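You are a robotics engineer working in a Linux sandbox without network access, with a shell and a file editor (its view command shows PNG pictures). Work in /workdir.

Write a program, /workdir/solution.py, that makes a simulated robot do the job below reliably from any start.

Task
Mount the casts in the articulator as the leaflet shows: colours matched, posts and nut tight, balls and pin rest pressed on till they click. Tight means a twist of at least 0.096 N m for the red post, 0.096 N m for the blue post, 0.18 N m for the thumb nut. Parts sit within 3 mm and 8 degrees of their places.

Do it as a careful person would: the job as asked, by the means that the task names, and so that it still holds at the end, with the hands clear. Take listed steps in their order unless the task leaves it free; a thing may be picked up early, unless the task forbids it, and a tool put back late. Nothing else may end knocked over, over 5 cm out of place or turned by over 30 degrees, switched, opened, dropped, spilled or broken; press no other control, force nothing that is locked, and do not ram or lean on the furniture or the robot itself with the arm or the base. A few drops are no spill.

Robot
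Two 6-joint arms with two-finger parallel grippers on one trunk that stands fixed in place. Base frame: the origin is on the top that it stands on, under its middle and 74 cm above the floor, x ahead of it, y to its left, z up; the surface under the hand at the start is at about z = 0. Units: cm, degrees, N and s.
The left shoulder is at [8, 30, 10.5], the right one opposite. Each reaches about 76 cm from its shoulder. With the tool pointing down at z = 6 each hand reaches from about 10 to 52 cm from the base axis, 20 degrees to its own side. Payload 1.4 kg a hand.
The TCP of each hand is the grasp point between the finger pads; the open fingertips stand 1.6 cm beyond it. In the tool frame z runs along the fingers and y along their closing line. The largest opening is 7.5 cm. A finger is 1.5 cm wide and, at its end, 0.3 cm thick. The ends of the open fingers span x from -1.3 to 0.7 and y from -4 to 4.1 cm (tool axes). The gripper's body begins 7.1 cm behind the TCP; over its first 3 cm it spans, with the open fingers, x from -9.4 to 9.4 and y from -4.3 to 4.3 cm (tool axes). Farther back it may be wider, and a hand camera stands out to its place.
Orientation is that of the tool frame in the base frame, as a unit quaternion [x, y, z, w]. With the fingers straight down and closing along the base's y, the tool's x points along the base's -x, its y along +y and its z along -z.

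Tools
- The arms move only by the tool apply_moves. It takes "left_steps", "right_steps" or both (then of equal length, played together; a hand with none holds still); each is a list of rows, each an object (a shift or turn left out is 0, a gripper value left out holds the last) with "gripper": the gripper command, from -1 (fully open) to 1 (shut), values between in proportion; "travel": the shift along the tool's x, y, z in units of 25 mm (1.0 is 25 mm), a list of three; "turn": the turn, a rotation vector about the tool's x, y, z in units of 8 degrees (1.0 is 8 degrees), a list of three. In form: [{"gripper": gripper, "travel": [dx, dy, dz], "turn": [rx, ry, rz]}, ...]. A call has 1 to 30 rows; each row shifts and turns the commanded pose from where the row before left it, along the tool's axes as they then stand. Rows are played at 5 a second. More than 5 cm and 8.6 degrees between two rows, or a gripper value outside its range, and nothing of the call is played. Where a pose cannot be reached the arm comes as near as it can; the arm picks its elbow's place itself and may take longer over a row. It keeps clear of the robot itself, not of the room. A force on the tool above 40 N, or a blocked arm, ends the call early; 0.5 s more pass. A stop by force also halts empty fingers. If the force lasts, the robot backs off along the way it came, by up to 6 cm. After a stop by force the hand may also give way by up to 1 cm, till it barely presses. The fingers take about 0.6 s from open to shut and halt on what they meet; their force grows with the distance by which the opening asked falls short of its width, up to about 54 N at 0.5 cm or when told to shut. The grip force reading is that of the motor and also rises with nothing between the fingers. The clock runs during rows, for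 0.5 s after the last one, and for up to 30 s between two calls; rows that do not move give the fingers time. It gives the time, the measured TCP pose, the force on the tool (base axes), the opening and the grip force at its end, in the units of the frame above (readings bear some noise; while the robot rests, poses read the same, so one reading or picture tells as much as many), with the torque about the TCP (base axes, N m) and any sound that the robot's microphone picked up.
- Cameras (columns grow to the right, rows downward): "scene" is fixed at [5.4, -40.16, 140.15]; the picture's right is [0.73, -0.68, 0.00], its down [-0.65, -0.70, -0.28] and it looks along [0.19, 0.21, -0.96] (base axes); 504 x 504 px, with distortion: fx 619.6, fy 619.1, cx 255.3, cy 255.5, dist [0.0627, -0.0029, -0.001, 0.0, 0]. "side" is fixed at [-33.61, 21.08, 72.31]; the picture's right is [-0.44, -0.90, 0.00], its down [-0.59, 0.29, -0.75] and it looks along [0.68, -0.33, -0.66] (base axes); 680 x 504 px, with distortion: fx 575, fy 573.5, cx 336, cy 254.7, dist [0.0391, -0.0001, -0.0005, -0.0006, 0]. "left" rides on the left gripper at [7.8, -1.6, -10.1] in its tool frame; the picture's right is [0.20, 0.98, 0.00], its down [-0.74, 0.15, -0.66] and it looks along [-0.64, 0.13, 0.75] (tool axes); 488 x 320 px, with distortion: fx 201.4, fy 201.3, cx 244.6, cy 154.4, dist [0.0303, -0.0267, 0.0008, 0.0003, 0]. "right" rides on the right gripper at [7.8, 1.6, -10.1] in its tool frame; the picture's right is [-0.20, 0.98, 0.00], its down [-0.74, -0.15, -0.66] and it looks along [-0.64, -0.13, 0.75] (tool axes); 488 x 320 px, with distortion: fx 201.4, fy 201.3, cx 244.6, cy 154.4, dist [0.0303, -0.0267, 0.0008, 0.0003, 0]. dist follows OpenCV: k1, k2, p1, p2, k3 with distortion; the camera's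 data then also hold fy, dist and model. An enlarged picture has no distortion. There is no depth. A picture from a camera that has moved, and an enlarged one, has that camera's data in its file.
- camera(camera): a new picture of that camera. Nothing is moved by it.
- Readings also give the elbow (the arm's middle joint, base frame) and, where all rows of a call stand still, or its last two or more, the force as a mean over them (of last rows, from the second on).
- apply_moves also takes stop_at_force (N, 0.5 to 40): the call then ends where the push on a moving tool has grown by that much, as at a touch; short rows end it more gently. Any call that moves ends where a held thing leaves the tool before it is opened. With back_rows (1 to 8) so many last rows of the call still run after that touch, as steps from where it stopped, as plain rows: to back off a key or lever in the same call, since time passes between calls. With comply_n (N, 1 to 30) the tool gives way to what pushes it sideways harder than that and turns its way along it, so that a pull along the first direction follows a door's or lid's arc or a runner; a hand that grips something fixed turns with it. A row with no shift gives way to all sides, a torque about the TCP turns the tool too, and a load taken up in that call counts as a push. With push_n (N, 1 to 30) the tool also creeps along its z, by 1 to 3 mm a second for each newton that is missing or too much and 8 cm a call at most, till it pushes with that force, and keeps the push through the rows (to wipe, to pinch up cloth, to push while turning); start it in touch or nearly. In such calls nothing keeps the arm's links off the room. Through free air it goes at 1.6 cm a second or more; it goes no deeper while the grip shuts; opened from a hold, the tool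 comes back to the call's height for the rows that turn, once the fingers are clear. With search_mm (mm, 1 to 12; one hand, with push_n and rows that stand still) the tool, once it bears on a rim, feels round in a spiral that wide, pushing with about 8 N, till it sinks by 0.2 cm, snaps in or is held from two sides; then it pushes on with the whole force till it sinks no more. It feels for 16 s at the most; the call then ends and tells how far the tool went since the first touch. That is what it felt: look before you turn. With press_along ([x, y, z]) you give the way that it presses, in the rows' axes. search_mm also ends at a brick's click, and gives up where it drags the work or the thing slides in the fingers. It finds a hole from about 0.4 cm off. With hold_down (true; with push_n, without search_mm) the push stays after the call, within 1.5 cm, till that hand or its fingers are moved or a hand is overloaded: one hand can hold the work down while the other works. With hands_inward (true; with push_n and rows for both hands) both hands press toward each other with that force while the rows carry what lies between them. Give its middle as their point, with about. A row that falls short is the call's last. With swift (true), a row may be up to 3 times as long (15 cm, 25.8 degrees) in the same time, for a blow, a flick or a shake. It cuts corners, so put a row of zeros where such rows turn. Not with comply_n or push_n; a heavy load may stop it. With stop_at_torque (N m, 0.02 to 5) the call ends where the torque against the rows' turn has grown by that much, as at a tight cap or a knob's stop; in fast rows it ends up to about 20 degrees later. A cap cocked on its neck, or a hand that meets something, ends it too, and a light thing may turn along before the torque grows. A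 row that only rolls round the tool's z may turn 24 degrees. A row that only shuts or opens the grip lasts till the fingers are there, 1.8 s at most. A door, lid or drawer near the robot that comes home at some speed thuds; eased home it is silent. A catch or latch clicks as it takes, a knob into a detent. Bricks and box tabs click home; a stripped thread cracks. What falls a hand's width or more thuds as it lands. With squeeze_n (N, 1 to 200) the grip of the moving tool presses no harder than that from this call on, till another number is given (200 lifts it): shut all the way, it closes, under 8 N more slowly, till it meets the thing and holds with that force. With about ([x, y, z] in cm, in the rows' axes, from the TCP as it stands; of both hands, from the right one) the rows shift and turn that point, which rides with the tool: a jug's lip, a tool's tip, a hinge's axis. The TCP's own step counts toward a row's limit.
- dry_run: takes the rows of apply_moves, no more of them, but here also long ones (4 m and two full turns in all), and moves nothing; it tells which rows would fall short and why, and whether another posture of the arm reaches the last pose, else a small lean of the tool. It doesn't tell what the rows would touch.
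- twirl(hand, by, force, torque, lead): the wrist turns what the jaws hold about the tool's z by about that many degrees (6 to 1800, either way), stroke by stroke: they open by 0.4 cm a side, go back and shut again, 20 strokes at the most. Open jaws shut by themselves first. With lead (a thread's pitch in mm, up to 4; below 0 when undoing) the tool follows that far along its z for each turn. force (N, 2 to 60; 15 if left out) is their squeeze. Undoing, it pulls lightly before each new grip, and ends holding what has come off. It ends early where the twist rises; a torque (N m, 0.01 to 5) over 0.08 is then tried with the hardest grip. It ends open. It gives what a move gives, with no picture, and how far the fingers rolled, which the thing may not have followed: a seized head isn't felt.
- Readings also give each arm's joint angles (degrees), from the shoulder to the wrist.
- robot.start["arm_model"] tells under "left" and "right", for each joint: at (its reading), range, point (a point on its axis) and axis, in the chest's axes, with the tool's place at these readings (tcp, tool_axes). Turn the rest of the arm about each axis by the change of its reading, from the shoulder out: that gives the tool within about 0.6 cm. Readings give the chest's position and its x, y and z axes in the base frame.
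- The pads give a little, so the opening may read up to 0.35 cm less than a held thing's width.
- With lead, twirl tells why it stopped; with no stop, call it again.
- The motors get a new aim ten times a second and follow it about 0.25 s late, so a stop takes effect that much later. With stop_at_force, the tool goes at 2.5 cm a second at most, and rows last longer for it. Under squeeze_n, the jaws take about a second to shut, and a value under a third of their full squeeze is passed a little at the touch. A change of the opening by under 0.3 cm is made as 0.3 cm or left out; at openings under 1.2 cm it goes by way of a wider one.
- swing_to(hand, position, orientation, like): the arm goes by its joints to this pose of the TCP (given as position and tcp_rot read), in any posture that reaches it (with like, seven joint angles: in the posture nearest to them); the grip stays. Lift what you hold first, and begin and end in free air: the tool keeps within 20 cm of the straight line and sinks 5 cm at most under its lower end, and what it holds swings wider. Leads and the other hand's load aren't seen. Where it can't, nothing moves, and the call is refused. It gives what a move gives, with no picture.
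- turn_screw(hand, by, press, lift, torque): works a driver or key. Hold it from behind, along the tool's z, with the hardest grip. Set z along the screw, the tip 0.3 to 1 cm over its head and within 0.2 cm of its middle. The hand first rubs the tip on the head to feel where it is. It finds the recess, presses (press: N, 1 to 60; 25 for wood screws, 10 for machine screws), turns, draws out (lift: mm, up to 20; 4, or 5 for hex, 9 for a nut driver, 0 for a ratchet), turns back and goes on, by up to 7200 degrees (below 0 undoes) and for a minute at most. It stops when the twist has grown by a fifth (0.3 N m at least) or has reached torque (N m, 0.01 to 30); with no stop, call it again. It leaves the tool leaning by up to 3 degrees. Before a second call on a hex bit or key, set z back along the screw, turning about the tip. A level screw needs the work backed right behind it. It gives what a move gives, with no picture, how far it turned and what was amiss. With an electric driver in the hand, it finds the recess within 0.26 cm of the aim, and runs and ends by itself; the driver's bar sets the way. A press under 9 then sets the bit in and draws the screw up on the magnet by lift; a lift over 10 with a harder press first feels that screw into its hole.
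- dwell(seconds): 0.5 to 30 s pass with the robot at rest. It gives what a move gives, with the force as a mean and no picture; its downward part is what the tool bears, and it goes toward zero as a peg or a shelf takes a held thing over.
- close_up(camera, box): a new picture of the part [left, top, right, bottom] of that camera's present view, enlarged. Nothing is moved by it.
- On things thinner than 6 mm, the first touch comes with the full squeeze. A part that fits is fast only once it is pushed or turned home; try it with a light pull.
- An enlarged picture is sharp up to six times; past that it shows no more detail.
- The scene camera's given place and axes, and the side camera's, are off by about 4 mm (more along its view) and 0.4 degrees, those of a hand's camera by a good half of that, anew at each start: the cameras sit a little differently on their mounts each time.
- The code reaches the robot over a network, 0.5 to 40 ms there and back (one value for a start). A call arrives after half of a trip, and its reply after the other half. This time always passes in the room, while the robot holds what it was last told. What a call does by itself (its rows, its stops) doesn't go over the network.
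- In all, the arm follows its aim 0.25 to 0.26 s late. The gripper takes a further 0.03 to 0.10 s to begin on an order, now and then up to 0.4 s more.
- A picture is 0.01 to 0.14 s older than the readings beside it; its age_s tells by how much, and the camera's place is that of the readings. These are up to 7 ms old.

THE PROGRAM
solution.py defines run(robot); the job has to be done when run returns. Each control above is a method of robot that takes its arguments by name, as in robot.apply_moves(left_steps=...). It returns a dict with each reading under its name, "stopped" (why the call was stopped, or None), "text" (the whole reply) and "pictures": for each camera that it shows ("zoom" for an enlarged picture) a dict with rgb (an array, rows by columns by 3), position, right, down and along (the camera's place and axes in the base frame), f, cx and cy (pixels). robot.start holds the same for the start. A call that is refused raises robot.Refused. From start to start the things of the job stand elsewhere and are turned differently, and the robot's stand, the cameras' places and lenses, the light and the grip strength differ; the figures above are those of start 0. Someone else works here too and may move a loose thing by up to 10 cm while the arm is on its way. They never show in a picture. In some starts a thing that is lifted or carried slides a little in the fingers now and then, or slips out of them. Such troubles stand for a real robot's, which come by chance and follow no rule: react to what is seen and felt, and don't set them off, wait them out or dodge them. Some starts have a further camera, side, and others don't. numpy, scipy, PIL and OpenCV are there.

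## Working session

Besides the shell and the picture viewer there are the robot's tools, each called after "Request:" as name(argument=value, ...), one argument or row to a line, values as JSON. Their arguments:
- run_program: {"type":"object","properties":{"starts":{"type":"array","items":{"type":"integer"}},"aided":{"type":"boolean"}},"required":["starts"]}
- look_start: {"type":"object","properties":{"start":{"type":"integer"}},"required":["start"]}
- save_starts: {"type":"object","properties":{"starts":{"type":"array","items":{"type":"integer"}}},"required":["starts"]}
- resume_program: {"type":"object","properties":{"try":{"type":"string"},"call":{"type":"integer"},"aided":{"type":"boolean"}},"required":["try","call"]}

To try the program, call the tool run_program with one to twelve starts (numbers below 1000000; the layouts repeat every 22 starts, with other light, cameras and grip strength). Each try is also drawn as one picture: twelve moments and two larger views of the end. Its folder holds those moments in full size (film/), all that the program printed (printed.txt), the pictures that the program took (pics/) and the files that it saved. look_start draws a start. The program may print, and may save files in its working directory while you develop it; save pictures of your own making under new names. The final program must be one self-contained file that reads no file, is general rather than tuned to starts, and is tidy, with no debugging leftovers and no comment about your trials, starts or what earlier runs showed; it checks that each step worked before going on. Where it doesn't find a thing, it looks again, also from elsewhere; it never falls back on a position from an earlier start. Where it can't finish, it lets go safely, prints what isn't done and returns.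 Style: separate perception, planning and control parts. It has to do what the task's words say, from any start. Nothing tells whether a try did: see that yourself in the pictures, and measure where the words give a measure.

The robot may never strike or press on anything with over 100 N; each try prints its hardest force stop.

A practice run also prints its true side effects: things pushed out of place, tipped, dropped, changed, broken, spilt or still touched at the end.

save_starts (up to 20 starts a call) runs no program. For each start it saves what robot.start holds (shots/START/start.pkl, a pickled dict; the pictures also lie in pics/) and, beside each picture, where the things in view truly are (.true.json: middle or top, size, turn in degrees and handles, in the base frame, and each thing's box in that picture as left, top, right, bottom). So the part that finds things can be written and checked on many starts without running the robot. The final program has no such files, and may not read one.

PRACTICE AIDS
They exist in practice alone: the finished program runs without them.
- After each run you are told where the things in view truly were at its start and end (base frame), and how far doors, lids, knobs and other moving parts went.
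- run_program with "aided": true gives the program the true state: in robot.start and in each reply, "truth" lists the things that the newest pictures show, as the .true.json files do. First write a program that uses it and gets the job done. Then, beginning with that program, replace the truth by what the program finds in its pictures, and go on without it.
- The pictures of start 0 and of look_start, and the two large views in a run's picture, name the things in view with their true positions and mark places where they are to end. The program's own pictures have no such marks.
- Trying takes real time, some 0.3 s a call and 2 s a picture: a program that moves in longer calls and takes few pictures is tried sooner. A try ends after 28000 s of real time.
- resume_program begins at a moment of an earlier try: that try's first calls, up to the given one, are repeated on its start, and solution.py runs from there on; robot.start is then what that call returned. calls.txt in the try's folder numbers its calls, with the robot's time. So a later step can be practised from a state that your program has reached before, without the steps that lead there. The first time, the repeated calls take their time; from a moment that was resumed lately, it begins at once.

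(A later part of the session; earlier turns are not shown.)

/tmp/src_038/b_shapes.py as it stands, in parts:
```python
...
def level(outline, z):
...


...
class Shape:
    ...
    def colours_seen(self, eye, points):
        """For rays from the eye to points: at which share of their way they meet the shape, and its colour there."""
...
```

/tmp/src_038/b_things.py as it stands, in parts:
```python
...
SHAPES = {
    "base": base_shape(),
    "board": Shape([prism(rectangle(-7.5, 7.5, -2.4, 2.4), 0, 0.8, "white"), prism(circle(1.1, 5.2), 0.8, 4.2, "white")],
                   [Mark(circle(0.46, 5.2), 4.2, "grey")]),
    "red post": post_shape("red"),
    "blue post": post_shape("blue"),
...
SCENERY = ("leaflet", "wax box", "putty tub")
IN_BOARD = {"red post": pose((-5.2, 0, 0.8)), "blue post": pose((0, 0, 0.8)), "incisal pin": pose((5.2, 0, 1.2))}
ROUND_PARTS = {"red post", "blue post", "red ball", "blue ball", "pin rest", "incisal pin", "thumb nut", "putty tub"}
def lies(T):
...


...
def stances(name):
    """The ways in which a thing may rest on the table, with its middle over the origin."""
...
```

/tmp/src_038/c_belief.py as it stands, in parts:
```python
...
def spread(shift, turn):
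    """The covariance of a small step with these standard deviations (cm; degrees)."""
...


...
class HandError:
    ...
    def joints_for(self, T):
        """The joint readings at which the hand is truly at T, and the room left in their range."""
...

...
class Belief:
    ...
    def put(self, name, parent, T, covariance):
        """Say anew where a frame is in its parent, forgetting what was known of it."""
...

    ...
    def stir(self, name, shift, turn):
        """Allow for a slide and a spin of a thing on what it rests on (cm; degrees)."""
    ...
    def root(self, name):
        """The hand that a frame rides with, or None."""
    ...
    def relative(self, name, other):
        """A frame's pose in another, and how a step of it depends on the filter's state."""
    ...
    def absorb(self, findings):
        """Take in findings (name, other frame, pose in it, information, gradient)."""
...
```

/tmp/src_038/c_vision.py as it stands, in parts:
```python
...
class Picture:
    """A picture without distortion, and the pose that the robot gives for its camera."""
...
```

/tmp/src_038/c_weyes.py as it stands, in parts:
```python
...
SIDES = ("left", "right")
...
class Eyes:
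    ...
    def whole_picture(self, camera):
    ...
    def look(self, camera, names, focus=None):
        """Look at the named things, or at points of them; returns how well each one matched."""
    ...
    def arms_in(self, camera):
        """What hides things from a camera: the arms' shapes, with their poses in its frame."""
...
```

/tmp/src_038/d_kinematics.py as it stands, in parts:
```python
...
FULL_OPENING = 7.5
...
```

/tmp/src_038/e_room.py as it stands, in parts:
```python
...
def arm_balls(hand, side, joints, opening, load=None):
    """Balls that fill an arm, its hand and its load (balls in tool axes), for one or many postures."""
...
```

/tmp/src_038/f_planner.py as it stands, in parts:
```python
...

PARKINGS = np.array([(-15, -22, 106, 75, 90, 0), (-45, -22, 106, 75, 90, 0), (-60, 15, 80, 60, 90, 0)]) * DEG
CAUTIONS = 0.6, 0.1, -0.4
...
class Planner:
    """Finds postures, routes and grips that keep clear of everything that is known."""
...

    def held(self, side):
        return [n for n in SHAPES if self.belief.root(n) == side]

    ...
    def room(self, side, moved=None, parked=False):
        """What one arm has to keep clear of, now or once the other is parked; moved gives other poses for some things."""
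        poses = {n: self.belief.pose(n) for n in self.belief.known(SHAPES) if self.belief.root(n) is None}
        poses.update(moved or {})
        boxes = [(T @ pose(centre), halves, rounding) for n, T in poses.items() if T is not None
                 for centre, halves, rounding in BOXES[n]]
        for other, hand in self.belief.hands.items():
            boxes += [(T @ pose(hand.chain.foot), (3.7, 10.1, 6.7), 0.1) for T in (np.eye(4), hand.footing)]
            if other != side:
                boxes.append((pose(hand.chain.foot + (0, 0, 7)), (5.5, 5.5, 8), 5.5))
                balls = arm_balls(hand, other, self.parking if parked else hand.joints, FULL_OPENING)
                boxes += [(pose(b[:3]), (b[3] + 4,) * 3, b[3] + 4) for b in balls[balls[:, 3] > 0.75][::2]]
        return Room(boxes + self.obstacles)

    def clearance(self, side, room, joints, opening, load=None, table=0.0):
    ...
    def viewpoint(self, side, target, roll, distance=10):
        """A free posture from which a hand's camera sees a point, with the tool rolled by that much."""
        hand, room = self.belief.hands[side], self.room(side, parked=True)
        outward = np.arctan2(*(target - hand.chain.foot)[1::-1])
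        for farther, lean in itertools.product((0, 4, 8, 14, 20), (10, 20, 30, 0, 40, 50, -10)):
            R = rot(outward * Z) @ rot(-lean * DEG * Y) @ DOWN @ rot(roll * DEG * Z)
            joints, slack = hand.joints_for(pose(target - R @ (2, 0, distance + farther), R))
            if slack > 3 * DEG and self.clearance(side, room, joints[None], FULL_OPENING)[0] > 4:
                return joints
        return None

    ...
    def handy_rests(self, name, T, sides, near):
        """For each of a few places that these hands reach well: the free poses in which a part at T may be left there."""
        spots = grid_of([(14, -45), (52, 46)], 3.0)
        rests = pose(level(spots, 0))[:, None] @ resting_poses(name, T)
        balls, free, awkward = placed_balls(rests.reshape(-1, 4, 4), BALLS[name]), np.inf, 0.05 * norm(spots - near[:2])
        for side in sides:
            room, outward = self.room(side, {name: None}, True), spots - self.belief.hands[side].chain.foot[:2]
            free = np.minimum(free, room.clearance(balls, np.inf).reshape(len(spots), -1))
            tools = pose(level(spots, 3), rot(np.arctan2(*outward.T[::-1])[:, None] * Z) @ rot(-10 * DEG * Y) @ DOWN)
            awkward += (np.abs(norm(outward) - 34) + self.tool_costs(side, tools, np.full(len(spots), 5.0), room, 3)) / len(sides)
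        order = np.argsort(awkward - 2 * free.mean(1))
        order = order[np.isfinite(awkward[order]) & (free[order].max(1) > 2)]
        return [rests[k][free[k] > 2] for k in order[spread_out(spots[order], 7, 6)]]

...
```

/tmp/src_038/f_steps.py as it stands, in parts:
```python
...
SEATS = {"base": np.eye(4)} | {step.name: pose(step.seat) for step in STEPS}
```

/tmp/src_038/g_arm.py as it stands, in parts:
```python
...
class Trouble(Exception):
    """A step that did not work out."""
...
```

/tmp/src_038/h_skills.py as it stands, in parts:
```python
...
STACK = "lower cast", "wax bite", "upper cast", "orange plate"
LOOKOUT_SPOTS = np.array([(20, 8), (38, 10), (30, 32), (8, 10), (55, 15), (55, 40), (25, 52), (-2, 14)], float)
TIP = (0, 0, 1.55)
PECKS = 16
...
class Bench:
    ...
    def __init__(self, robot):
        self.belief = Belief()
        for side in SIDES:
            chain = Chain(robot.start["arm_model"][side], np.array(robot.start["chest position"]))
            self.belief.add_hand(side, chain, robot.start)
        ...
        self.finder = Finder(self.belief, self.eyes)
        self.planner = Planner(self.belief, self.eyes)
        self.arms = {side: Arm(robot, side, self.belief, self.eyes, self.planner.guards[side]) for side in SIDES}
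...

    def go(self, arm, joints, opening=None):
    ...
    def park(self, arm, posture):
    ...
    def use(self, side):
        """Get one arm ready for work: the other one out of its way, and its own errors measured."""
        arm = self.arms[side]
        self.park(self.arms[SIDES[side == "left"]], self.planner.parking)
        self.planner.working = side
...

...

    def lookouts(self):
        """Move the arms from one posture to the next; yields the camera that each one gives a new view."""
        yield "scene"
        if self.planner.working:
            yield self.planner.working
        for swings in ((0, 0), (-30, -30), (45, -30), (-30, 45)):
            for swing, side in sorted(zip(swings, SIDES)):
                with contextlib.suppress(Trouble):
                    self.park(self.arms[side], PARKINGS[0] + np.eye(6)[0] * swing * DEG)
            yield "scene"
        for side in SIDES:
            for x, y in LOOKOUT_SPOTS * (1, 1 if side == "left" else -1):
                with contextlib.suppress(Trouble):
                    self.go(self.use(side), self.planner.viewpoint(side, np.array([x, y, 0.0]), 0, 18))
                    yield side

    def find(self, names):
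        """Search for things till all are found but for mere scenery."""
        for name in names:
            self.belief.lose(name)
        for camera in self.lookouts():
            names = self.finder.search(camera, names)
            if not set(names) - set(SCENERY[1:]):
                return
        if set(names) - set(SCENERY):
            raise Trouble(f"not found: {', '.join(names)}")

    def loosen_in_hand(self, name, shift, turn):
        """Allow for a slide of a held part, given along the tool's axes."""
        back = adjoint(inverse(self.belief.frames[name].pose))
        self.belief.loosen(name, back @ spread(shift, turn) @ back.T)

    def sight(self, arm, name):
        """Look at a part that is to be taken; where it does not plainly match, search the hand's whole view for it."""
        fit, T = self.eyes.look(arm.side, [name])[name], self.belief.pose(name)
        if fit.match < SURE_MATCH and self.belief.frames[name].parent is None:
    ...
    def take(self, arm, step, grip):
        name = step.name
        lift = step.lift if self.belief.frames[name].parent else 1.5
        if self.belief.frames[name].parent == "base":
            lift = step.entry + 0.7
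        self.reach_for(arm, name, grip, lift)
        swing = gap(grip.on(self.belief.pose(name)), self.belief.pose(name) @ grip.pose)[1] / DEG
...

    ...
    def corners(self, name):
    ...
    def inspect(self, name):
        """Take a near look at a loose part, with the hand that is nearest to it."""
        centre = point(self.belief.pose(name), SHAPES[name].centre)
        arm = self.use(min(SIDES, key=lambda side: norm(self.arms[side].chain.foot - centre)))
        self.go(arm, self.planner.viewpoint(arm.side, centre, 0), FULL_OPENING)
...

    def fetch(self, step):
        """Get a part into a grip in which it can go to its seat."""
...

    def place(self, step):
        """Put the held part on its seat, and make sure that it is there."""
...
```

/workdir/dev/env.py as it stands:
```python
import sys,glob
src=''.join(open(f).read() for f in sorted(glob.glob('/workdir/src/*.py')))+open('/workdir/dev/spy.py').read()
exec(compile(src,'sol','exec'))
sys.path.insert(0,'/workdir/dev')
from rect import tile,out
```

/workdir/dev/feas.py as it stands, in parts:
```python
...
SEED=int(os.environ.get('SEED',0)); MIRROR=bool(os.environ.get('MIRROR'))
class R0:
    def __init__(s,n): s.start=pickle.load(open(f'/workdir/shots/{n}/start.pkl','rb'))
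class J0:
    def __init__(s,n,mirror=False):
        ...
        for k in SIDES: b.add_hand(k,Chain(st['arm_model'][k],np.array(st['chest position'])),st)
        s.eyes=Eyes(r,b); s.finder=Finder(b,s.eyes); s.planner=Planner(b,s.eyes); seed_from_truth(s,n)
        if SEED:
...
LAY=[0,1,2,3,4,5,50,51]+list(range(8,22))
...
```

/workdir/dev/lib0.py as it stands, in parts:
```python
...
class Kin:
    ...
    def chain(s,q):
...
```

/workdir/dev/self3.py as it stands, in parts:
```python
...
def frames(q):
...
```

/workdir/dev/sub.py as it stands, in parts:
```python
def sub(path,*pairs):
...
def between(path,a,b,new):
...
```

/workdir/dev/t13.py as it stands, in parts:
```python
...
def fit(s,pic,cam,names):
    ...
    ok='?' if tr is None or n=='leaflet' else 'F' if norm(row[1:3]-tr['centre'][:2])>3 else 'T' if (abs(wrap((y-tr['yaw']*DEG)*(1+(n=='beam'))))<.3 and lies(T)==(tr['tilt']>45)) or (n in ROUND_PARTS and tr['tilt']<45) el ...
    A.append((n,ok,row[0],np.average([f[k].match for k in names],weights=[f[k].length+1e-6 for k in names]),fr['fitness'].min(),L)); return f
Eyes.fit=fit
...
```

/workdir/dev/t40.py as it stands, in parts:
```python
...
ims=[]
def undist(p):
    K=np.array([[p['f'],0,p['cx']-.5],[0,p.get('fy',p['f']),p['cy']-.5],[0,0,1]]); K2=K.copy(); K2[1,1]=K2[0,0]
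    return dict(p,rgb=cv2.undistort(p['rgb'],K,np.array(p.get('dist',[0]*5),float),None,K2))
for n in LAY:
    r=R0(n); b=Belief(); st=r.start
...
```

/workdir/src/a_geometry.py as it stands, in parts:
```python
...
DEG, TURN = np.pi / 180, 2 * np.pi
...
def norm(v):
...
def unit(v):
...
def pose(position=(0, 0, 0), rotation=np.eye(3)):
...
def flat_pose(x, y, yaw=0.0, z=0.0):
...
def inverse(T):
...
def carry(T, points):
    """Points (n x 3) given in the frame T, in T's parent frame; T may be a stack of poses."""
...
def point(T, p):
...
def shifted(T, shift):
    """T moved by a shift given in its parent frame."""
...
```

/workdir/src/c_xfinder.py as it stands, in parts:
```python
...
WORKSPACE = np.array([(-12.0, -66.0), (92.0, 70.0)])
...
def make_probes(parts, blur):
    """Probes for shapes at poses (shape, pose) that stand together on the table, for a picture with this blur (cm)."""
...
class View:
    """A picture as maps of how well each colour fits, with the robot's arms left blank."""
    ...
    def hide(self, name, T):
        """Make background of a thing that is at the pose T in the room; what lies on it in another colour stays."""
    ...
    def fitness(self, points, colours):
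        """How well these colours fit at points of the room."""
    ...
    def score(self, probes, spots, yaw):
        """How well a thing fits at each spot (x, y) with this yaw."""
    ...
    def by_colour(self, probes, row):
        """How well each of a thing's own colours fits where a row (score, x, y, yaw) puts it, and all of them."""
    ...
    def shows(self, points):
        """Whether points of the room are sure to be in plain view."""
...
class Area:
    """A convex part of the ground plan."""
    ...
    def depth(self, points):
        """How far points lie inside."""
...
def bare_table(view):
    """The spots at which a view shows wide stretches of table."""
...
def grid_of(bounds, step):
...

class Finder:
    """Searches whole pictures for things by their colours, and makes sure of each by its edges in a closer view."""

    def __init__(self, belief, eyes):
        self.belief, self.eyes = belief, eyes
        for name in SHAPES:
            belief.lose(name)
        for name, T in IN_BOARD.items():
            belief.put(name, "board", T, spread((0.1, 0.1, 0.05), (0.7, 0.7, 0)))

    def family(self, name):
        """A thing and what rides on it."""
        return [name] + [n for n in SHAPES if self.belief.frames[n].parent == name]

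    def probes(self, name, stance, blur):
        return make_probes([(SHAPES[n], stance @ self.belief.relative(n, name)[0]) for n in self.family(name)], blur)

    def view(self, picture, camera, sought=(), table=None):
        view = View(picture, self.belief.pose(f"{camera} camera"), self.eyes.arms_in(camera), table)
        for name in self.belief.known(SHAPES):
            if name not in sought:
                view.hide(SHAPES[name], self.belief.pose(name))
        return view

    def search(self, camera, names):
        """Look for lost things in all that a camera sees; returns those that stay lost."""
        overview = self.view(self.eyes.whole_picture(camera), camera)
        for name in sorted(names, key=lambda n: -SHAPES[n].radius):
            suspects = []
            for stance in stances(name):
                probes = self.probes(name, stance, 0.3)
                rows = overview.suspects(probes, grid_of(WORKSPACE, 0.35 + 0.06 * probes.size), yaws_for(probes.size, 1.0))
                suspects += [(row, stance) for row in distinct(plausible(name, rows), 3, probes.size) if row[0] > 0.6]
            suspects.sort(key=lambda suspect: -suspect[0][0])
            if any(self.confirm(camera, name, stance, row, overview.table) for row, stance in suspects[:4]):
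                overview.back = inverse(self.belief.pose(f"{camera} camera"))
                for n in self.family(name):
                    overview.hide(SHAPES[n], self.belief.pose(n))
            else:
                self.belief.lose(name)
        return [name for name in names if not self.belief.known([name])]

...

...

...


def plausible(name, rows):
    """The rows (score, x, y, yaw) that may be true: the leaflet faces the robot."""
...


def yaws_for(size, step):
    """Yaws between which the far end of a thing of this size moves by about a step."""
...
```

View /workdir/pics/m1.png

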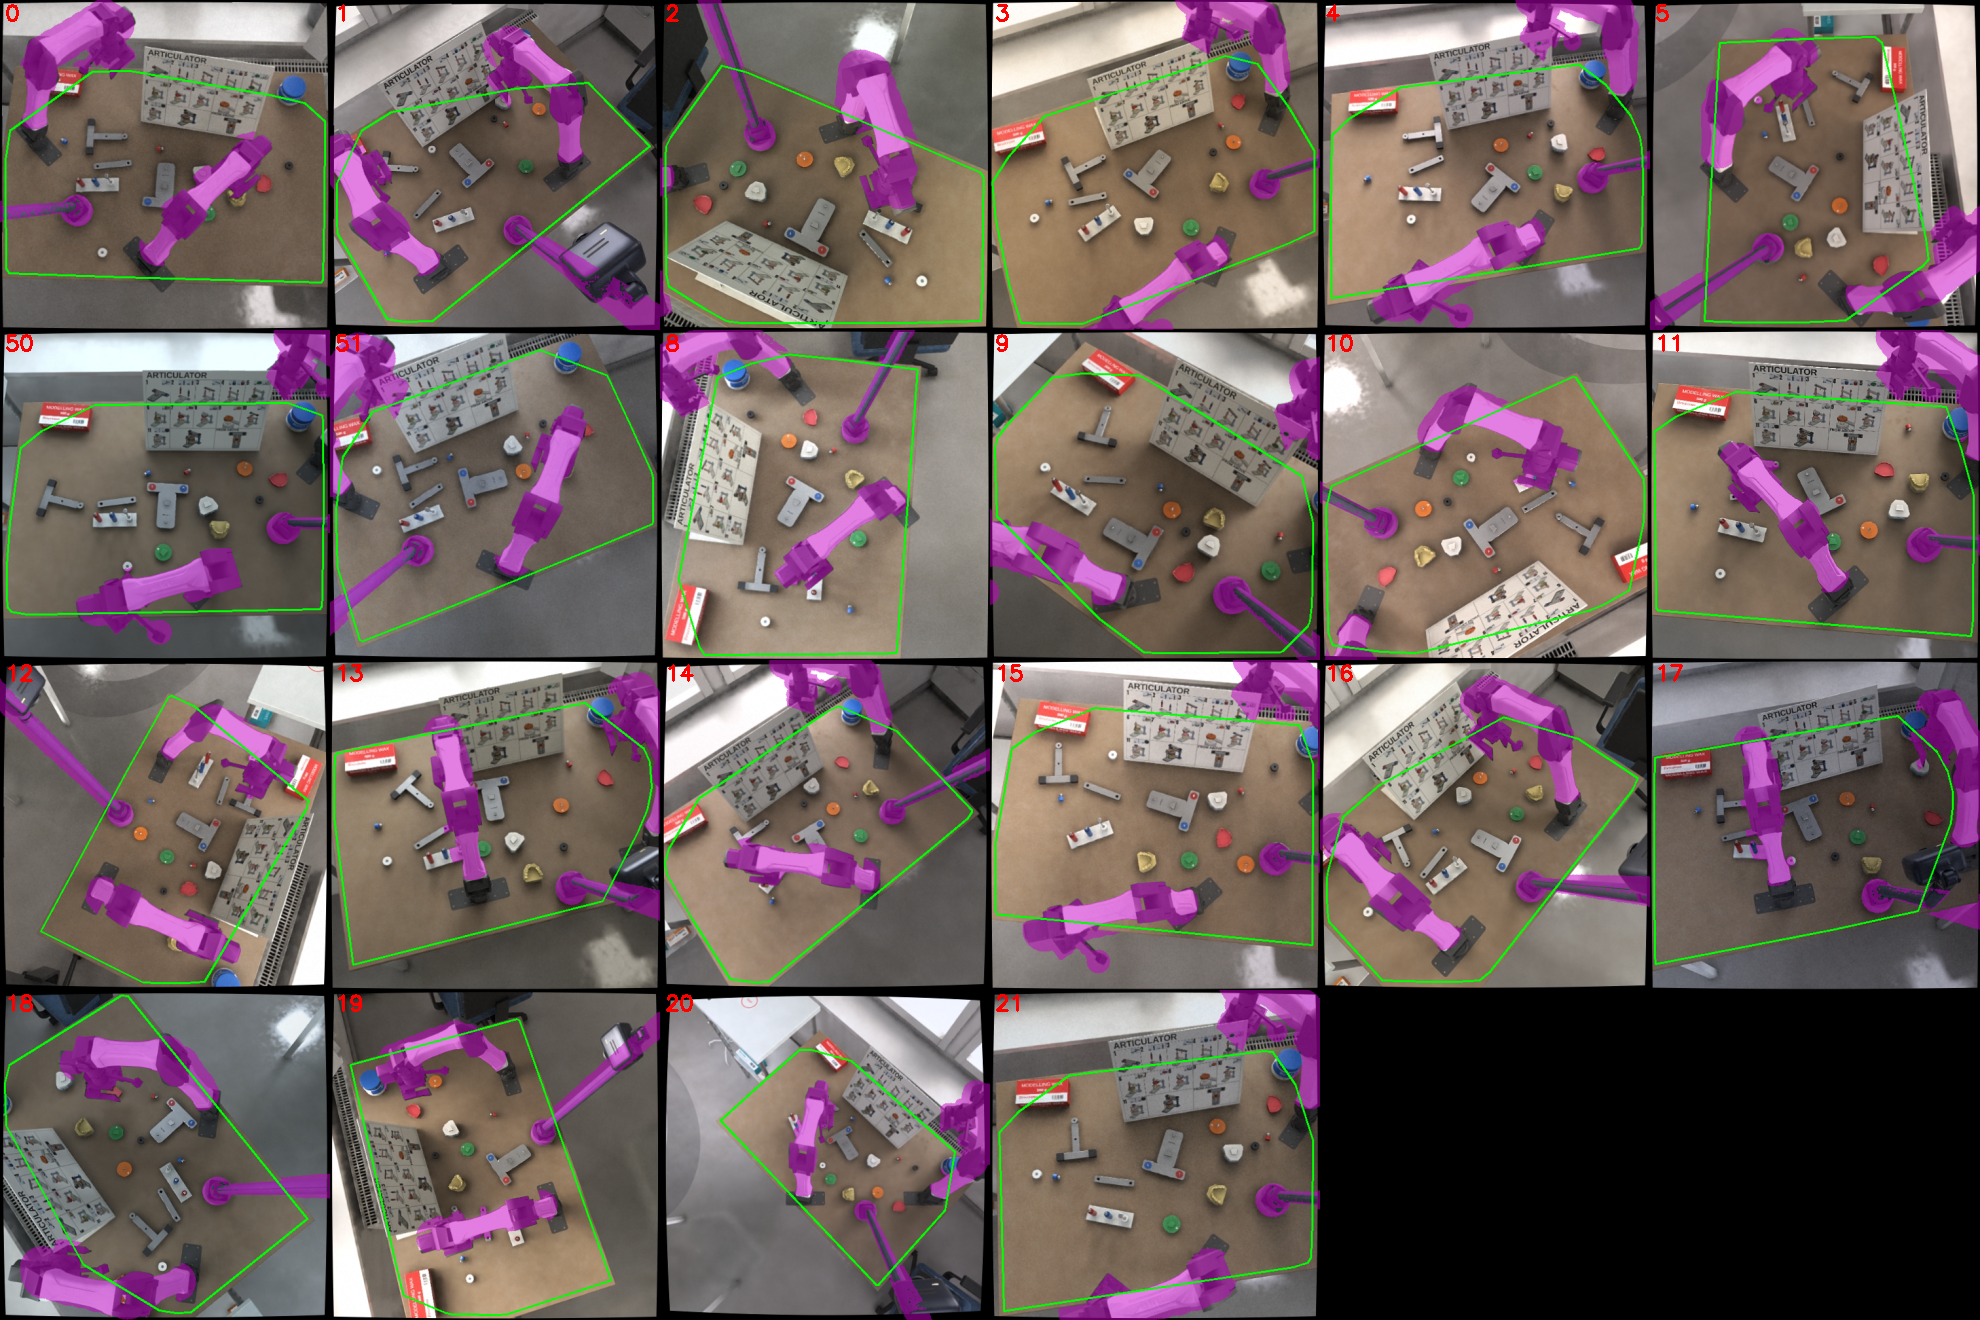

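```bash
cd /workdir; python3 - <<'E'
import sys; sys.path.insert(0,'dev')
from sub import *
p='src/c_xfinder.py'
between(p,'class Finder:','def plausible','''class Finder:
    """Searches whole pictures for things by their colours, and makes sure of each by its edges in a closer view."""
    SPOTS = level(grid_of(WORKSPACE, 2.0), 0)

    def __init__(self, belief, eyes):
        self.belief, self.eyes, self.promise = belief, eyes, np.ones(len(self.SPOTS))
        self.table = Area(np.array([np.zeros(3)] + [hand.chain.foot for hand in belief.hands.values()]))
        for name in SHAPES:
            belief.lose(name)
        for name, T in IN_BOARD.items():
            belief.put(name, "board", T, spread((0.1, 0.1, 0.05), (0.7, 0.7, 0)))

    def family(self, name):
        """A thing and what rides on it."""
        return [name] + [n for n in SHAPES if self.belief.frames[n].parent == name]

    def probes(self, name, stance, blur):
        return make_probes([(SHAPES[n], stance @ self.belief.relative(n, name)[0]) for n in self.family(name)], blur)

    def view(self, picture, camera, sought=(), table=None):
        view = View(picture, self.belief.pose(f"{camera} camera"), self.eyes.arms_in(camera), table)
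        if camera == "scene" and not sought:
            self.table = Area(np.vstack([self.table.corners, bare_table(view)]))
        for name in self.belief.known(SHAPES):
            if name not in sought:
                view.hide(name, self.belief.pose(name))
        return view

    def around(self, spots, width):
        """Weights for all spots that fall off with the distance from each of these."""
        return np.exp(-(norm((self.SPOTS - spots[..., None, :])[..., :2]) / width) ** 2)

    def lose(self, name):
        """Give up a thing's place; the search for it will begin around there."""
        if self.belief.known([name]):
            self.promise = 1 + 50 * self.around(self.belief.pose(name)[:3, 3], 10)
        self.belief.lose(name)

    def next_spot(self):
        """The spot on the table around which a look promises the most."""
        spots = self.SPOTS[self.table.depth(self.SPOTS) > -4]
        spots = spots[(spots[:, :2] % 4 == 0).all(1)] if len(spots) > 100 else spots
        spot = spots[(self.around(spots, 7) @ (self.promise * (self.table.depth(self.SPOTS) > -8))).argmax()]
        self.promise *= 1 - 0.9 * self.around(spot, 9)
        return spot

    def search(self, camera, names):
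        """Look for lost things in all that a camera sees; returns those that stay lost."""
        overview = self.view(self.eyes.whole_picture(camera), camera)
        self.promise[overview.shows(self.SPOTS) & (norm(self.SPOTS - inverse(overview.back)[:3, 3]) < 45 + 200 * (camera == "scene"))] *= 0.6
        for name in sorted(names, key=lambda n: -SHAPES[n].radius):
            suspects = []
            for stance in stances(name):
                probes = self.probes(name, stance, 0.3)
                spots = grid_of(WORKSPACE, 0.35 + 0.06 * probes.size)
                rows = overview.suspects(probes, spots[self.table.depth(spots) > -12], yaws_for(probes.size, 1.0))
                suspects += [(row, stance) for row in distinct(plausible(name, rows), 3, probes.size) if row[0] > 0.6]
            suspects.sort(key=lambda suspect: -suspect[0][0])
            if any(self.confirm(camera, name, stance, row, overview.table) for row, stance in suspects[:5]):
                overview.back = inverse(self.belief.pose(f"{camera} camera"))
                for n in self.family(name):
                    overview.hide(n, self.belief.pose(n))
            else:
                self.belief.lose(name)
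                for row, _ in suspects[:1 * (camera == "scene" and name not in SCENERY)]:
                    self.promise += 50 * (row[0] - 0.6) * self.around(level(row[None, 1:3], 0)[0], 3)
        return [name for name in names if not self.belief.known([name])]

    def heights_under(self, name):
        """How high other things stand under a thing's corners."""
        ends = carry(self.belief.pose(name), np.vstack([SHAPES[name].corners, SHAPES[name].centre])) * (1, 1, 0)
        eye, shares = ends[-1] + 100 * Z, np.ones(len(ends))
        for other in set(self.belief.known(SHAPES)) - {*self.family(name), *SCENERY}:
            back = inverse(self.belief.pose(other))
            if self.belief.root(other) is None and norm(point(back, ends[-1])) < 25:
                shares = np.minimum(shares, SHAPES[other].colours_seen(point(back, eye), carry(back, ends))[0])
        return 100 * (1 - shares)

    def suppose(self, camera, name, stance, row):
        """Believe a thing to rest where a row (score, x, y, yaw) from a camera's picture says, maybe on another."""
        size, frame, T = SHAPES[name].radius, f"{camera} camera", flat_pose(*row[1:]) @ stance
        self.belief.put(name, None, T, spread(0.5, 2) if name in SCENERY else spread(0.01, 0.1))
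        heights = self.heights_under(name)
        if name in SEATS and 0.5 < heights.max() < 2.5:
            eye = self.belief.pose(frame)[:3, 3]
            lift = (eye - T[:3, 3]) / eye[2] * heights[heights > 0.1].mean() * min(2 * (heights > 0.1).mean(), 1)
            self.belief.put(name, None, shifted(T, lift), spread(0.4, 6))
        self.belief.stir(name, 10, np.clip(16 / size, 5, 12) * (name not in ROUND_PARTS or lies(stance)))
        T = self.belief.relative(name, frame)[0]
        sight = unit(inverse(T)[:3, 3])
        across = (np.eye(3) - np.outer(sight, sight)) / (0.15 + 0.05 * size) ** 2
        self.belief.absorb([(name, frame, T, block_diag(across, np.zeros((3, 3))), np.zeros(6))])

    def confirm(self, camera, name, stance, row, table):
        """Take a closer look at a suspect; where it is the thing, the belief learns its place."""
        family, probes = self.family(name), self.probes(name, stance, 0.06)
        self.suppose(camera, name, stance, row)
        picture = self.eyes.picture(camera, np.vstack([carry(self.belief.pose(n), SHAPES[n].corners) for n in family]), 3.0)
        view, reach = self.view(picture, camera, family, table), 1 + 0.1 * probes.size
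        rows = view.suspects(probes, grid_of([row[1:3] - reach, row[1:3] + reach], reach / 10), yaws_for(probes.size, 0.2))
        rows, tried = plausible(name, rows), []
        for row in distinct(rows, 1 if name in ROUND_PARTS and not lies(stance) else 5, np.inf, 25 * DEG):
            each, own = view.by_colour(probes, row)
            if row[0] > max(rows[0, 0] - 0.1, 0.7) and own > 0.55 and ("plate" not in name or each.min() > 0.45):
                self.suppose(camera, name, stance, row)
                fits = self.eyes.fit(picture, camera, family)
                match = np.average([fits[n].match for n in family], weights=[fits[n].length + 1e-6 for n in family])
                if fits[name].good and match > 0.45 or "ball" in name and row[0] > 0.78:
                    tried.append((match + row[0], row, fits))
                if match > 0.7:
                    break
        if tried:
            _, row, fits = max(tried, key=lambda t: t[0])
            self.suppose(camera, name, stance, row)
            self.eyes.absorb(camera, fits, name)
        return bool(tried)

    def gone(self, names):
        """Those of the things that the scene camera should see in their places, but doesn't."""
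        view = self.view(self.eyes.whole_picture("scene"), "scene", [n for name in names for n in self.family(name)])
        missing = []
        for name in names:
            T = self.belief.pose(name)
            middle = point(T, SHAPES[name].centre) * (1, 1, 0)
            probes = self.probes(name, shifted(T, -middle), 0.3)
            spots = middle[:2] + grid_of([(-0.6, -0.6), (0.7, 0.7)], 0.3)
            each, _ = view.by_colour(probes, np.r_[0, spots[view.score(probes, spots, 0).argmax()], 0])
            bare = view.fitness(middle + probes.points[probes.colours > 0], 0).mean()
            if view.shows(middle + probes.points).mean() > 0.8 and each.max() < 0.55 and bare > 0.3:
                if not self.eyes.look("scene", [name])[name].good:
                    missing.append(name)
        return missing


''')
p='src/h_skills.py'
sub(p,'''LOOKOUT_SPOTS = np.array([(20, 8), (38, 10), (30, 32), (8, 10), (55, 15), (55, 40), (25, 52), (-2, 14)], float)
''','''LOOKOUTS = 16
''')
between(p,'    def lookouts','    def loosen_in_hand','''    def lookouts(self):
        """Move the arms from one posture to the next; yields the camera that each one gives a new view."""
        yield "scene"
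        if self.planner.working:
            yield self.planner.working
        for swings in ((0, 0), (-30, -30), (45, -30), (-30, 45)):
            for swing, side in sorted(zip(swings, SIDES)):
                posture = PARKINGS[0] + np.eye(6)[0] * swing * DEG
                with contextlib.suppress(Trouble):
                    self.park(self.arms[side], posture if self.planner.keeps_in(side, posture) else PARKINGS[0])
            yield "scene"
        for _ in range(LOOKOUTS):
            with contextlib.suppress(Trouble):
                yield self.look_down_on(self.finder.next_spot(), 18).side

    def look_down_on(self, spot, distance):
        """Bring the camera of the hand that gets there best over a spot; returns that arm."""
        for side in sorted(SIDES, key=lambda side: abs(norm(self.arms[side].chain.foot - spot) - 30)):
            if self.planner.viewpoint(side, spot, 0, distance) is not None:
                break
        self.go(self.use(side), self.planner.viewpoint(side, spot, 0, distance), FULL_OPENING)
        return self.arms[side]

    def find(self, names):
        """Search for things till all are found but for mere scenery."""
        for name in names:
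            self.finder.lose(name)
        for camera in self.lookouts():
            names = self.finder.search(camera, names)
            if not set(names) - set(SCENERY[1:]):
                return
        if set(names) - set(SCENERY):
            raise Trouble(f"not found: {', '.join(names)}")

''')
between(p,'''        centre = point(self.belief.pose(name), SHAPES[name].centre)
        arm = self.use(min''','    def fetch','''        self.sight(self.look_down_on(point(self.belief.pose(name), SHAPES[name].centre), 10), name)

''')
sub(p,'''        """Take a near look at a loose part, with the hand that is nearest to it."""''','''        """Take a near look at a loose part."""''',
'''        lift = step.lift if self.belief.frames[name].parent else 1.5
        if self.belief.frames[name].parent == "base":
            lift = step.entry + 0.7
''','''        lift = step.entry + 0.7 if self.belief.frames[name].parent == "base" else step.lift
''',
'self.planner = Planner(self.belief, self.eyes)','self.planner = Planner(self.belief, self.finder)',
'self.park(self.arms[SIDES[side == "left"]], self.planner.parking)','''other = SIDES[side == "left"]
        self.park(self.arms[other], self.planner.parked(other))''')
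sub('src/i_job.py','self.belief.lose(name)','bench.finder.lose(name)')
p='src/f_planner.py'
sub(p,'''    def __init__(self, belief, eyes):
        self.belief, self.eyes, self.working = belief, eyes, None
''','''    def __init__(self, belief, finder):
        self.belief, self.finder, self.working = belief, finder, None
        self.passed = np.vstack([arm_balls(hand, side, np.array([hand.joints, PARKINGS[0]]), FULL_OPENING).reshape(-1, 4)
                                 for side, hand in belief.hands.items()])
''',
'''    def held(self, side):''','''    def keeps_in(self, side, joints):
        """Whether an arm stays over the table, or where it has been; there is no telling what stands beyond."""
        known = Area(np.vstack([self.finder.table.corners, self.passed[:, :3]]))
        return known.depth(arm_balls(self.belief.hands[side], side, joints, FULL_OPENING)).min() > -3

    def parked(self, side):
        return self.parking if self.keeps_in(side, self.parking) else PARKINGS[0]

    def held(self, side):''',
'self.parking if parked else hand.joints','self.parked(other) if parked else hand.joints',
'''            joints, slack = hand.joints_for(pose(target - R @ (2, 0, distance + farther), R))
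            if slack > 3 * DEG and self.clearance(side, room, joints[None], FULL_OPENING)[0] > 4:
                return joints''','''            joints, slack = hand.joints_for(pose(target - R @ (4.9 - 0.29 * (distance + farther), 0, distance + farther), R))
            if slack > 3 * DEG and self.clearance(side, room, joints[None], FULL_OPENING)[0] > 4 and self.keeps_in(side, joints):
                return joints''',
'''        spots = grid_of([(14, -45), (52, 46)], 3.0)
''','''        spots = grid_of([(8, -45), (52, 46)], 3.0)
        spots = spots[self.finder.table.depth(spots) > 5 + SHAPES[name].radius]
''',
'''PARKINGS = np.array([(-15, -22, 106, 75, 90, 0), (-45, -22, 106, 75, 90, 0), (-60, 15, 80, 60, 90, 0)]) * DEG''',
'''PARKINGS = np.array([(swing, -22, 106, 75, 90, 0) for swing in (-15, -30, -45)] + [(-60, 15, 80, 60, 90, 0)]) * DEG''')
sub('dev/feas.py','s.planner=Planner(b,s.eyes);','''s.planner=Planner(b,s.finder); v=View(Picture(undist(st['pictures']['scene'])),b.pose('scene camera'),s.eyes.arms_in('scene')); s.finder.table=Area(np.vstack([s.finder.table.corners,bare_table(v)*(1,-1 if mirror else 1,1)]));''',
'class R0:','''def undist(p):
    K=np.array([[p['f'],0,p['cx']-.5],[0,p.get('fy',p['f']),p['cy']-.5],[0,0,1]]); K2=K.copy(); K2[1,1]=K2[0,0]
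    return dict(p,rgb=cv2.undistort(p['rgb'],K,np.array(p.get('dist',[0]*5),float),None,K2))
class R0:''')
sub('dev/t13.py',"fr['fitness'].min()","fr['own']")
E
cd dev; cat > t41.py <<'E'
from feas import *
for n in LAY:
    J=J0(n); p=J.planner; known=Area(np.vstack([J.finder.table.corners,p.passed[:,:3]]))
    print(n,*[(s,round(J.belief.hands[s].joints[0]/DEG),[round(known.depth(arm_balls(J.belief.hands[s],s,q,7.5)).min()) for q in PARKINGS]) for s in SIDES])
E
python3 t41.py; python3 t13.py 2>&1 | cut -c1-260
```

```text
0 ('left', 0, [0, -6, -11, -30]) ('right', 0, [1, 3, 0, -12])
1 ('left', 0, [5, 5, 2, -18]) ('right', 0, [5, 5, 7, -8])
2 ('left', 0, [0, 2, -2, -14]) ('right', -16, [1, -5, -11, -29])
3 ('left', -58, [6, 8, 10, -4]) ('right', -16, [2, -1, -5, -25])
4 ('left', -62, [10, 12, 13, -1]) ('right', 0, [0, -6, -12, -31])
5 ('left', 0, [0, 2, -1, -13]) ('right', -17, [2, -5, -10, -29])
50 ('left', -58, [8, 10, 8, -5]) ('right', -15, [0, -3, -7, -27])
51 ('left', 0, [0, -6, -11, -30]) ('right', 0, [1, 2, 0, -12])
8 ('left', 0, [1, 3, 0, -12]) ('right', -17, [7, 1, -4, -23])
9 ('left', -62, [7, 9, 11, -4]) ('right', 0, [0, -7, -13, -31])
10 ('left', 0, [0, 2, -1, -13]) ('right', -16, [3, -4, -9, -28])
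11 ('left', 0, [5, 7, 4, -7]) ('right', 0, [0, -6, -12, -30])
12 ('left', 0, [5, 6, 6, -14]) ('right', 0, [6, 5, 0, -20])
13 ('left', 0, [6, 6, 8, 1]) ('right', 0, [0, -7, -13, -31])
14 ('left', 0, [1, 3, 0, -12]) ('right', -16, [7, 1, -5, -23])
15 ('left', -62, [10, 12, 13, -1]) ('right', 0, [0, -6, -12, -28])
16 ('left', 0, [6, 6, 2, -18]) ('right', 0, [6, 6, 8, -10])
17 ('left', 0, [5, 6, 7, -1]) ('right', 0, [0, -7, -13, -31])
18 ('left', 0, [0, -5, -9, -29]) ('right', 0, [0, 2, -1, -13])
19 ('left', 0, [7, 7, 9, -8]) ('right', 0, [7, 6, 1, -19])
20 ('left', 12, [1, 3, 0, -12]) ('right', -16, [7, 1, -5, -23])
21 ('left', -53, [4, 6, 6, -9]) ('right', -17, [0, 1, -5, -22])
0 lost [('pin rest', [-3.0, -16.0])] 52s 19 shots cam [ 0.    0.03 -0.07  0.19 -0.21  0.13] OFF ['red ball 0.0,0.4,6'] gone []
1 lost [('upper cast', [44.0, -28.0]), ('wax box', None)] 62s 19 shots cam [ 0.03  0.08  0.52 -0.24  0.08  0.02] OFF ['red ball -0.1,0.1,-6', 'blue ball 0.1,0.1,-8'] gone []
4 lost [] 57s 18 shots cam [-0.05 -0.02 -0.15  0.36 -0.26  0.11] OFF ['red ball 0.5,0.3,-10', 'blue ball 0.5,0.4,-7'] gone []
5 lost [] 44s 17 shots cam [ 0.01 -0.03  0.09  0.51 -0.35  0.18] OFF [] gone []
12 lost [] 62s 17 shots cam [-0.06 -0.03 -0.33 -0.02  0.11 -0.05] OFF ['blue ball -0.1,1.2,11'] gone []
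15 lost [('orange plate', [5.0, 8.0])] 46s 17 shots cam [ 0.04  0.    0.41 -0.22 -0.46  0.14] OFF [] gone []
20 lost [] 49s 20 shots cam [ 0.08  0.01  0.66  0.37 -0.29  0.02] OFF ['red ball -0.3,0.4,9', 'blue ball -0.5,0.7,6'] gone []
        base T99/60/99 T99/58/99 T99/54/99 T99/53/99 T98/54/97 T96/54/94 T91/56/92
       board T86/84/84 T86/84/82 T89/80/87 T88/79/87 T90/77/89 T87/80/86 T93/73/92
        beam T98/91/96 T97/80/96 T84/86/77 T97/70/95 T96/70/93 T95/68/92 T95/68/92 T93/69/88 T93/69/87 T96/65/93 T95/65/93
    red ball T89/69/86 T94/59/91 T92/58/88 T93/52/89 T93/50/92 T93/46/91 T92/39/90 T85/31/80 T84/27/74 y90/35/90 y85/36/81
   blue ball T90/58/90 T89/54/89 T97/40/96 T84/53/80 T93/42/90 T88/48/84 T81/54/81 T82/41/82 T81/40/72 T81/24/72 y85/20/80 y74/29/78 y73/21/70
 green plate T99/85/99 T98/77/99 T98/77/98 T99/75/99 T99/70/99 T99/66/99 T99/64/99
    pin rest T97/98/97 T97/98/95 T98/96/96 T99/94/99 T99/91/99 T95/93/95
  lower cast T99/91/99 T99/89/99 T99/88/99 T99/86/99 T95/88/99 T90/92/98 T96/79/94 y91/62/94 y97/30/94
    wax bite T93/81/94 T99/68/99 T99/66/99 T98/66/98 T89/75/91 T97/66/94 T93/61/94 T91/34/90 y91/41/88 y93/38/94 y91/39/88 y87/43/83
  upper cast F76/15/57 F77/11/57 T99/90/99 T99/73/99 T99/72/99 T98/72/99 T99/62/99 T85/68/88 y98/32/96 y97/31/94 y86/35/87 y97/23/93
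orange plate T94/90/91 T96/85/94 T94/84/91 T96/82/95 T93/84/90 T94/69/91
   upper arm T97/87/97 T93/85/91 T93/82/94 T94/79/91 T95/77/93 T84/85/80 T95/72/95
   thumb nut T97/86/95 T98/82/96 T94/87/95 T93/85/95 T99/78/98 T97/79/99 T97/74/94
     leaflet ?86/94/80 ?83/96/64 ?90/89/82 ?95/79/91 ?92/78/89 ?89/67/87 ?88/65/79 ?78/15/69
     wax box ?92/84/92 ?91/84/93 ?84/85/85 ?80/81/83 ?71/83/75 T81/85/81
   putty tub ?98/62/98 ?99/58/99 ?99/52/99 ?80/63/80 ?73/68/73 T98/60/98 T88/56/88
```

```bash
cd /workdir; sed -i 's/and own > 0.55 and/and own > 0.62 and/' src/c_xfinder.py; sed -i 's/FULL_OPENING)).min() > -3/FULL_OPENING)).min() > -2/' src/f_planner.py; grep -h "leant\|blocked" runs/03[568]_start*/log.txt | grep -v TROUBLE | cut -c1-330 | head -12; (cd dev; python3 feas.py 0 1 2 3 4 5 50 51 8 9 10 > /tmp/f1.txt 2>&1 & python3 feas.py 11 12 13 14 15 16 17 18 19 20 21 > /tmp/f2.txt 2>&1; wait); cat /tmp/f1.txt /tmp/f2.txt | cut -c1-250
```

```text
[305 480s]     > apply_moves {'the right forearm leant on something, up to 5 N': ''}
[306 481s]     > apply_moves {'the right forearm leant on something, up to 5 N': ''}
[430 582s]     > apply_moves {'the left forearm leant on something, up to 15 N': ''}
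[431 583s]     > dwell {'the left forearm leant on something, up to 14 N': ''}
[432 584s]     > apply_moves {'the left forearm leant on something, up to 12 N': ''}
[433 585s]     > apply_moves {'the left forearm leant on something, up to 10 N': ''}
[501 627s]     > apply_moves {'stopped': 'stopped in row 7 (right hand): the arm was blocked (forearm on something outside); the commanded pose is now the measured one', 'the right forearm leant on something, up to 17 N': '', 'stops so far': 1, 'stopped in row 7 (right hand)': 'the arm was blocked (forearm on something outside);
[620 732s]     > apply_moves {'stopped': 'stopped in row 8 (right hand): the arm was blocked; the commanded pose is now the measured one', 'the right forearm leant on something, up to 30 N': '', 'stops so far': 2, 'stopped in row 8 (right hand)': 'the arm was blocked; the commanded pose is now the measured one'}
[741 839s]     > apply_moves {'stopped': 'stopped in row 7 (right hand): the arm was blocked (forearm on something outside); the commanded pose is now the measured one', 'the right forearm leant on something, up to 16 N': '', 'stops so far': 3, 'stopped in row 7 (right hand)': 'the arm was blocked (forearm on something outside);
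[862 944s]     > apply_moves {'stopped': 'stopped in row 9 (right hand): the arm was blocked; the commanded pose is now the measured one', 'the right forearm leant on something, up to 31 N': '', 'stops so far': 4, 'stopped in row 9 (right hand)': 'the arm was blocked; the commanded pose is now the measured one'}
[865 947s]     > apply_moves {'the right forearm leant on something, up to 5 N': '', 'stops so far': 4}
[715 818s]     > apply_moves {'stopped': 'stopped in row 9 (right hand): the arm was blocked (hand on something outside); the commanded pose is now the measured one', 'the right forearm leant on something, up to 20 N': '', 'stops so far': 1, 'stopped in row 9 (right hand)': 'the arm was blocked (hand on something outside); the c
0 [ 28. -14.] 133 bp:r2/r198 rp:r2/r198 b:r2 bb:l1(skew-10)+l5 rb:r5 gp:r4 pr:r3 lc:r7 wb:r6 uc:r3 op:r3 ua:l2+r4 ip:r4 tn:r4/r198 5s
1 [32. -1.] 96 bp:l2/l198 rp:l2/l198 b:l3 bb:l5 rb:r3+r5 gp:r4 pr:l3 lc:r4 wb:r5 uc:r3 op:r3 ua:l5 ip:l4 tn:r3/r156 5s
2 [35.  8.] -137 bp:l3/l198 rp:l3/l198 b:l6 bb:l3+r5 rb:l5 gp:l2+r4 pr:l4 lc:l7 wb:r4+l5 uc:l3 op:l3 ua:l3 ip:l4 tn:l3/l174 5s
3 [39. 12.] -14 bp:l3/l198 rp:l3/l198 b:l3 bb:l9 rb:l5 gp:l2+l3 pr:l5 lc:l6 wb:r2+l4 uc:l4 op:l3 ua:l4+l5 ip:l4 tn:l3/l162 6s
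4 [27. 24.] 176 bp:l2/l198 rp:l3/l198 b:l3 bb:l2(skew-10)+l8 rb:r6 gp:l5 pr:l4 lc:l2+l5 wb:l4+l4 uc:l3 op:l2 ua:l4+l4 ip:l4 tn:l3/l198 6s
5 [24. 12.] -169 bp:l2/l198 rp:l2/l198 b:l2 bb:l5 rb:r5 gp:r2+r3 pr:l4 lc:r4 wb:r2+l5 uc:l4 op:l3 ua:l2+l4 ip:l4 tn:l3/l198 5s
50 [35. 21.] -139 bp:l2/l198 rp:l3/l198 b:l3 bb:l5 rb:l6 gp:l4 pr:l3 lc:l2+l7 wb:l6 uc:l2 op:l2 ua:l8 ip:l4 tn:l3/l198 5s
51 [ 31. -10.] 39 bp:r2/r198 rp:r2/r198 b:r3 bb:r3+l5 rb:r5 gp:r4 pr:l4 lc:r7 wb:r5 uc:r4 op:r3 ua:l3 ip:r4 tn:r3/r198 7s
8 [34.  8.] 111 bp:l3/l198 rp:l3/l198 b:l3 bb:l5 rb:r6 gp:l4 pr:l5 lc:l6 wb:l3+l4 uc:l3 op:l4 ua:l4+r4 ip:l4 tn:r3/l186 5s
9 [26. 24.] 158 SLIDE l2 bp:l2/l198 rp:l2/l198 b:l2 bb:l10 rb:r6 gp:r2+l4 pr:l4 lc:l6 wb:l6 uc:l3 op:l5 ua:l3+l5 ip:l4 tn:l3/l198 5s
10 [36. 11.] 145 bp:l2/l198 rp:l3/l198 b:l3 bb:l5 rb:l3+r5 gp:l4 pr:l3 lc:r4 wb:r3+l4 uc:l3 op:l3 ua:l7+r4 ip:l4 tn:l3/l186 8s
11 [35. 14.] 76 bp:l2/l198 rp:l2/l198 b:l2 bb:l5 rb:r5 gp:l5 pr:l3 lc:l3+l4 wb:l4 uc:l3 op:l3 ua:l3+l4 ip:l4 tn:r8!/l198 6s
12 [31.  8.] -96 bp:l2/l198 rp:l2/l198 b:l3 bb:l5 rb:l5 gp:r4 pr:l4 lc:r7 wb:r4 uc:r5 op:r3 ua:l4 ip:l4 tn:l3/l198 3s
13 [39. 17.] -93 bp:l3/l198 rp:l2/l198 b:l3 bb:l5 rb:r2+r4 gp:l2+l4 pr:l4 lc:l3+l7 wb:l5 uc:l3 op:l3 ua:l4 ip:l4 tn:l3/l192 9s
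14 [30. 17.] -141 bp:l2/l198 rp:l2/l198 b:l3 bb:l8 rb:r5 gp:r2+r4 pr:l5 lc:l7 wb:r2+l5 uc:l3 op:l2 ua:l4 ip:l4 tn:l3/l198 5s
15 [36. 14.] 122 bp:l3/l198 rp:l3/l198 b:l3 bb:l4+r5 rb:r5 gp:l2+r3 pr:l4 lc:l7 wb:l4 uc:l5 op:l6 ua:l3+r4 ip:l4 tn:l4/l198 5s
16 [19. -3.] 102 bp:l2/l180 rp:l2/l198 b:l3 bb:l5 rb:r5 gp:r4 pr:l3 lc:r2+r4 wb:r4 uc:r3 op:r2 ua:l7 ip:l4 tn:r3/r198 6s
17 [33. 18.] -78 bp:l2/l198 rp:l2/l198 b:l3 bb:l5 rb:l5 gp:l5 pr:l4 lc:l4+l7 wb:r2+l5 uc:r2+l3 op:l3 ua:l4 ip:l4 tn:l3/l198 9s
18 [ 22. -22.] 124 SLIDE r3 bp:r2/r198 rp:r2/r198 b:r3 bb:l5 rb:r3(P-30)+l7(P-30) gp:r4 pr:l4 lc:r3+r6 wb:r4 uc:r7+r3 op:r3 ua:l2+r4 ip:r4 tn:r3/r198 8s
19 [17.  7.] -73 bp:l2/l198 rp:l2/l198 b:l2 bb:l2+r5 rb:r5 gp:r5 pr:l4 lc:l2+l5 wb:r5 uc:r3 op:r3 ua:l4 ip:l4 tn:l3/l198 6s
20 [34.  9.] -59 bp:l3/l198 rp:l2/l198 b:l3 bb:l3+r5 rb:r2+r5 gp:l5 pr:l3 lc:l2+l5 wb:r1(skew-10)+r5 uc:l3 op:l4 ua:l5 ip:l4 tn:r3/l192 10s
21 [37.  8.] 20 bp:l2/l198 rp:l2/l198 b:l3 bb:l5 rb:r1(skew-20)+r5 gp:l5 pr:l4 lc:l6 wb:r5+r5 uc:l3 op:l3 ua:l6 ip:l4 tn:l3/l162 4s
```

```bash
cd /workdir; grep -l "left forearm leant\|forearm leant on something, up to 5" runs/03[568]_start*/log.txt; for r in $(grep -l "left forearm leant\|forearm leant on something, up to 5" runs/03[568]_start*/log.txt | head -2); do grep -B6 -A2 -m1 "forearm leant" $r | grep -v "look " | cut -c1-200; done; for r in 036 038; do echo $r; for d in runs/${r}_start*; do awk -v d=$(basename $d) '/\|lower /{n=0} /sank to/{n++} /DONE/{s=s" "n; n=0} END{print d,s}' $d/log.txt; done; done
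```

```text
runs/035_start2/log.txt
runs/036_start10/log.txt
runs/038_start11/log.txt
[304 478s]      surprise blue ball as right sees it 219
[304 478s]      surprise blue ball as right sees it 214
[304 478s]      surprise blue ball as right sees it 201
[304 478s]      surprise blue ball as right sees it 175
[304 478s]      surprise blue ball as right sees it 131
[305 480s]     > apply_moves {'the right forearm leant on something, up to 5 N': ''}
[306 481s]     > apply_moves {'the right forearm leant on something, up to 5 N': ''}
[309 483s]   truth blue ball [19.7, 8.6, 0.9] yaw -45.0 tilt 108 [-0.4, 2.1] belief [22.13  7.99  0.89] yaw -43.0 tilt 90.0
[422 574s] do green plate
[423 574s]    plan leg(left grip(tilt 20) [36.44  9.98  1.5 ] c4.1 last) -14.999999999999998
[423 574s] ||take left green plate grip(tilt 20)
[430 582s]     > apply_moves {'the left forearm leant on something, up to 15 N': ''}
[430 582s] |||||TROUBLE in glide : the left arm touched something @ ['glide', 'command', 'call']
[430 582s] |recover green plate the left arm touched something
036
036_start0  1 1 1
036_start1  1 1 1 4 1 1 3 6 1 1 1 1 1 1
036_start10  1 1 1 1 6 1 2 1 1 1 1 1 1 1
036_start11  1 1 1 1 1 1 1 1 1 1 1 1 1
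036_start4  1 1 1 4 1 1 1 1 1 1 1 1 1
036_start50  1 1 1 1 1 1 2 1 1 1 1 1 1 1
036_start51  1 1 1 1 1 1 2 2
036_start8  1 1 1 5 2 1 1 1 1 1 1 1 1 2
038
038_start0  1 1 1
038_start11  1 1 1 3
038_start12  1 1 1 1 1 1 1 1 1 1 1 1 1 2
038_start13 
038_start14  1 1 2 2 5 2 1 11 1
038_start15  1 1 1 1 8 1 1 1 1 1 1 1 1 1
038_start17 
038_start18 
038_start19  1 1 1 3 6 1 1 1 1 1 1 1 2 1
038_start20  1 1 1 1 5 1 1 2
038_start4  1 1 1 3 1 1 1 1 1 1 1 1 1 1
038_start51  1 1 1 1 1 1 1 1 1 1 1 1 1 7
```

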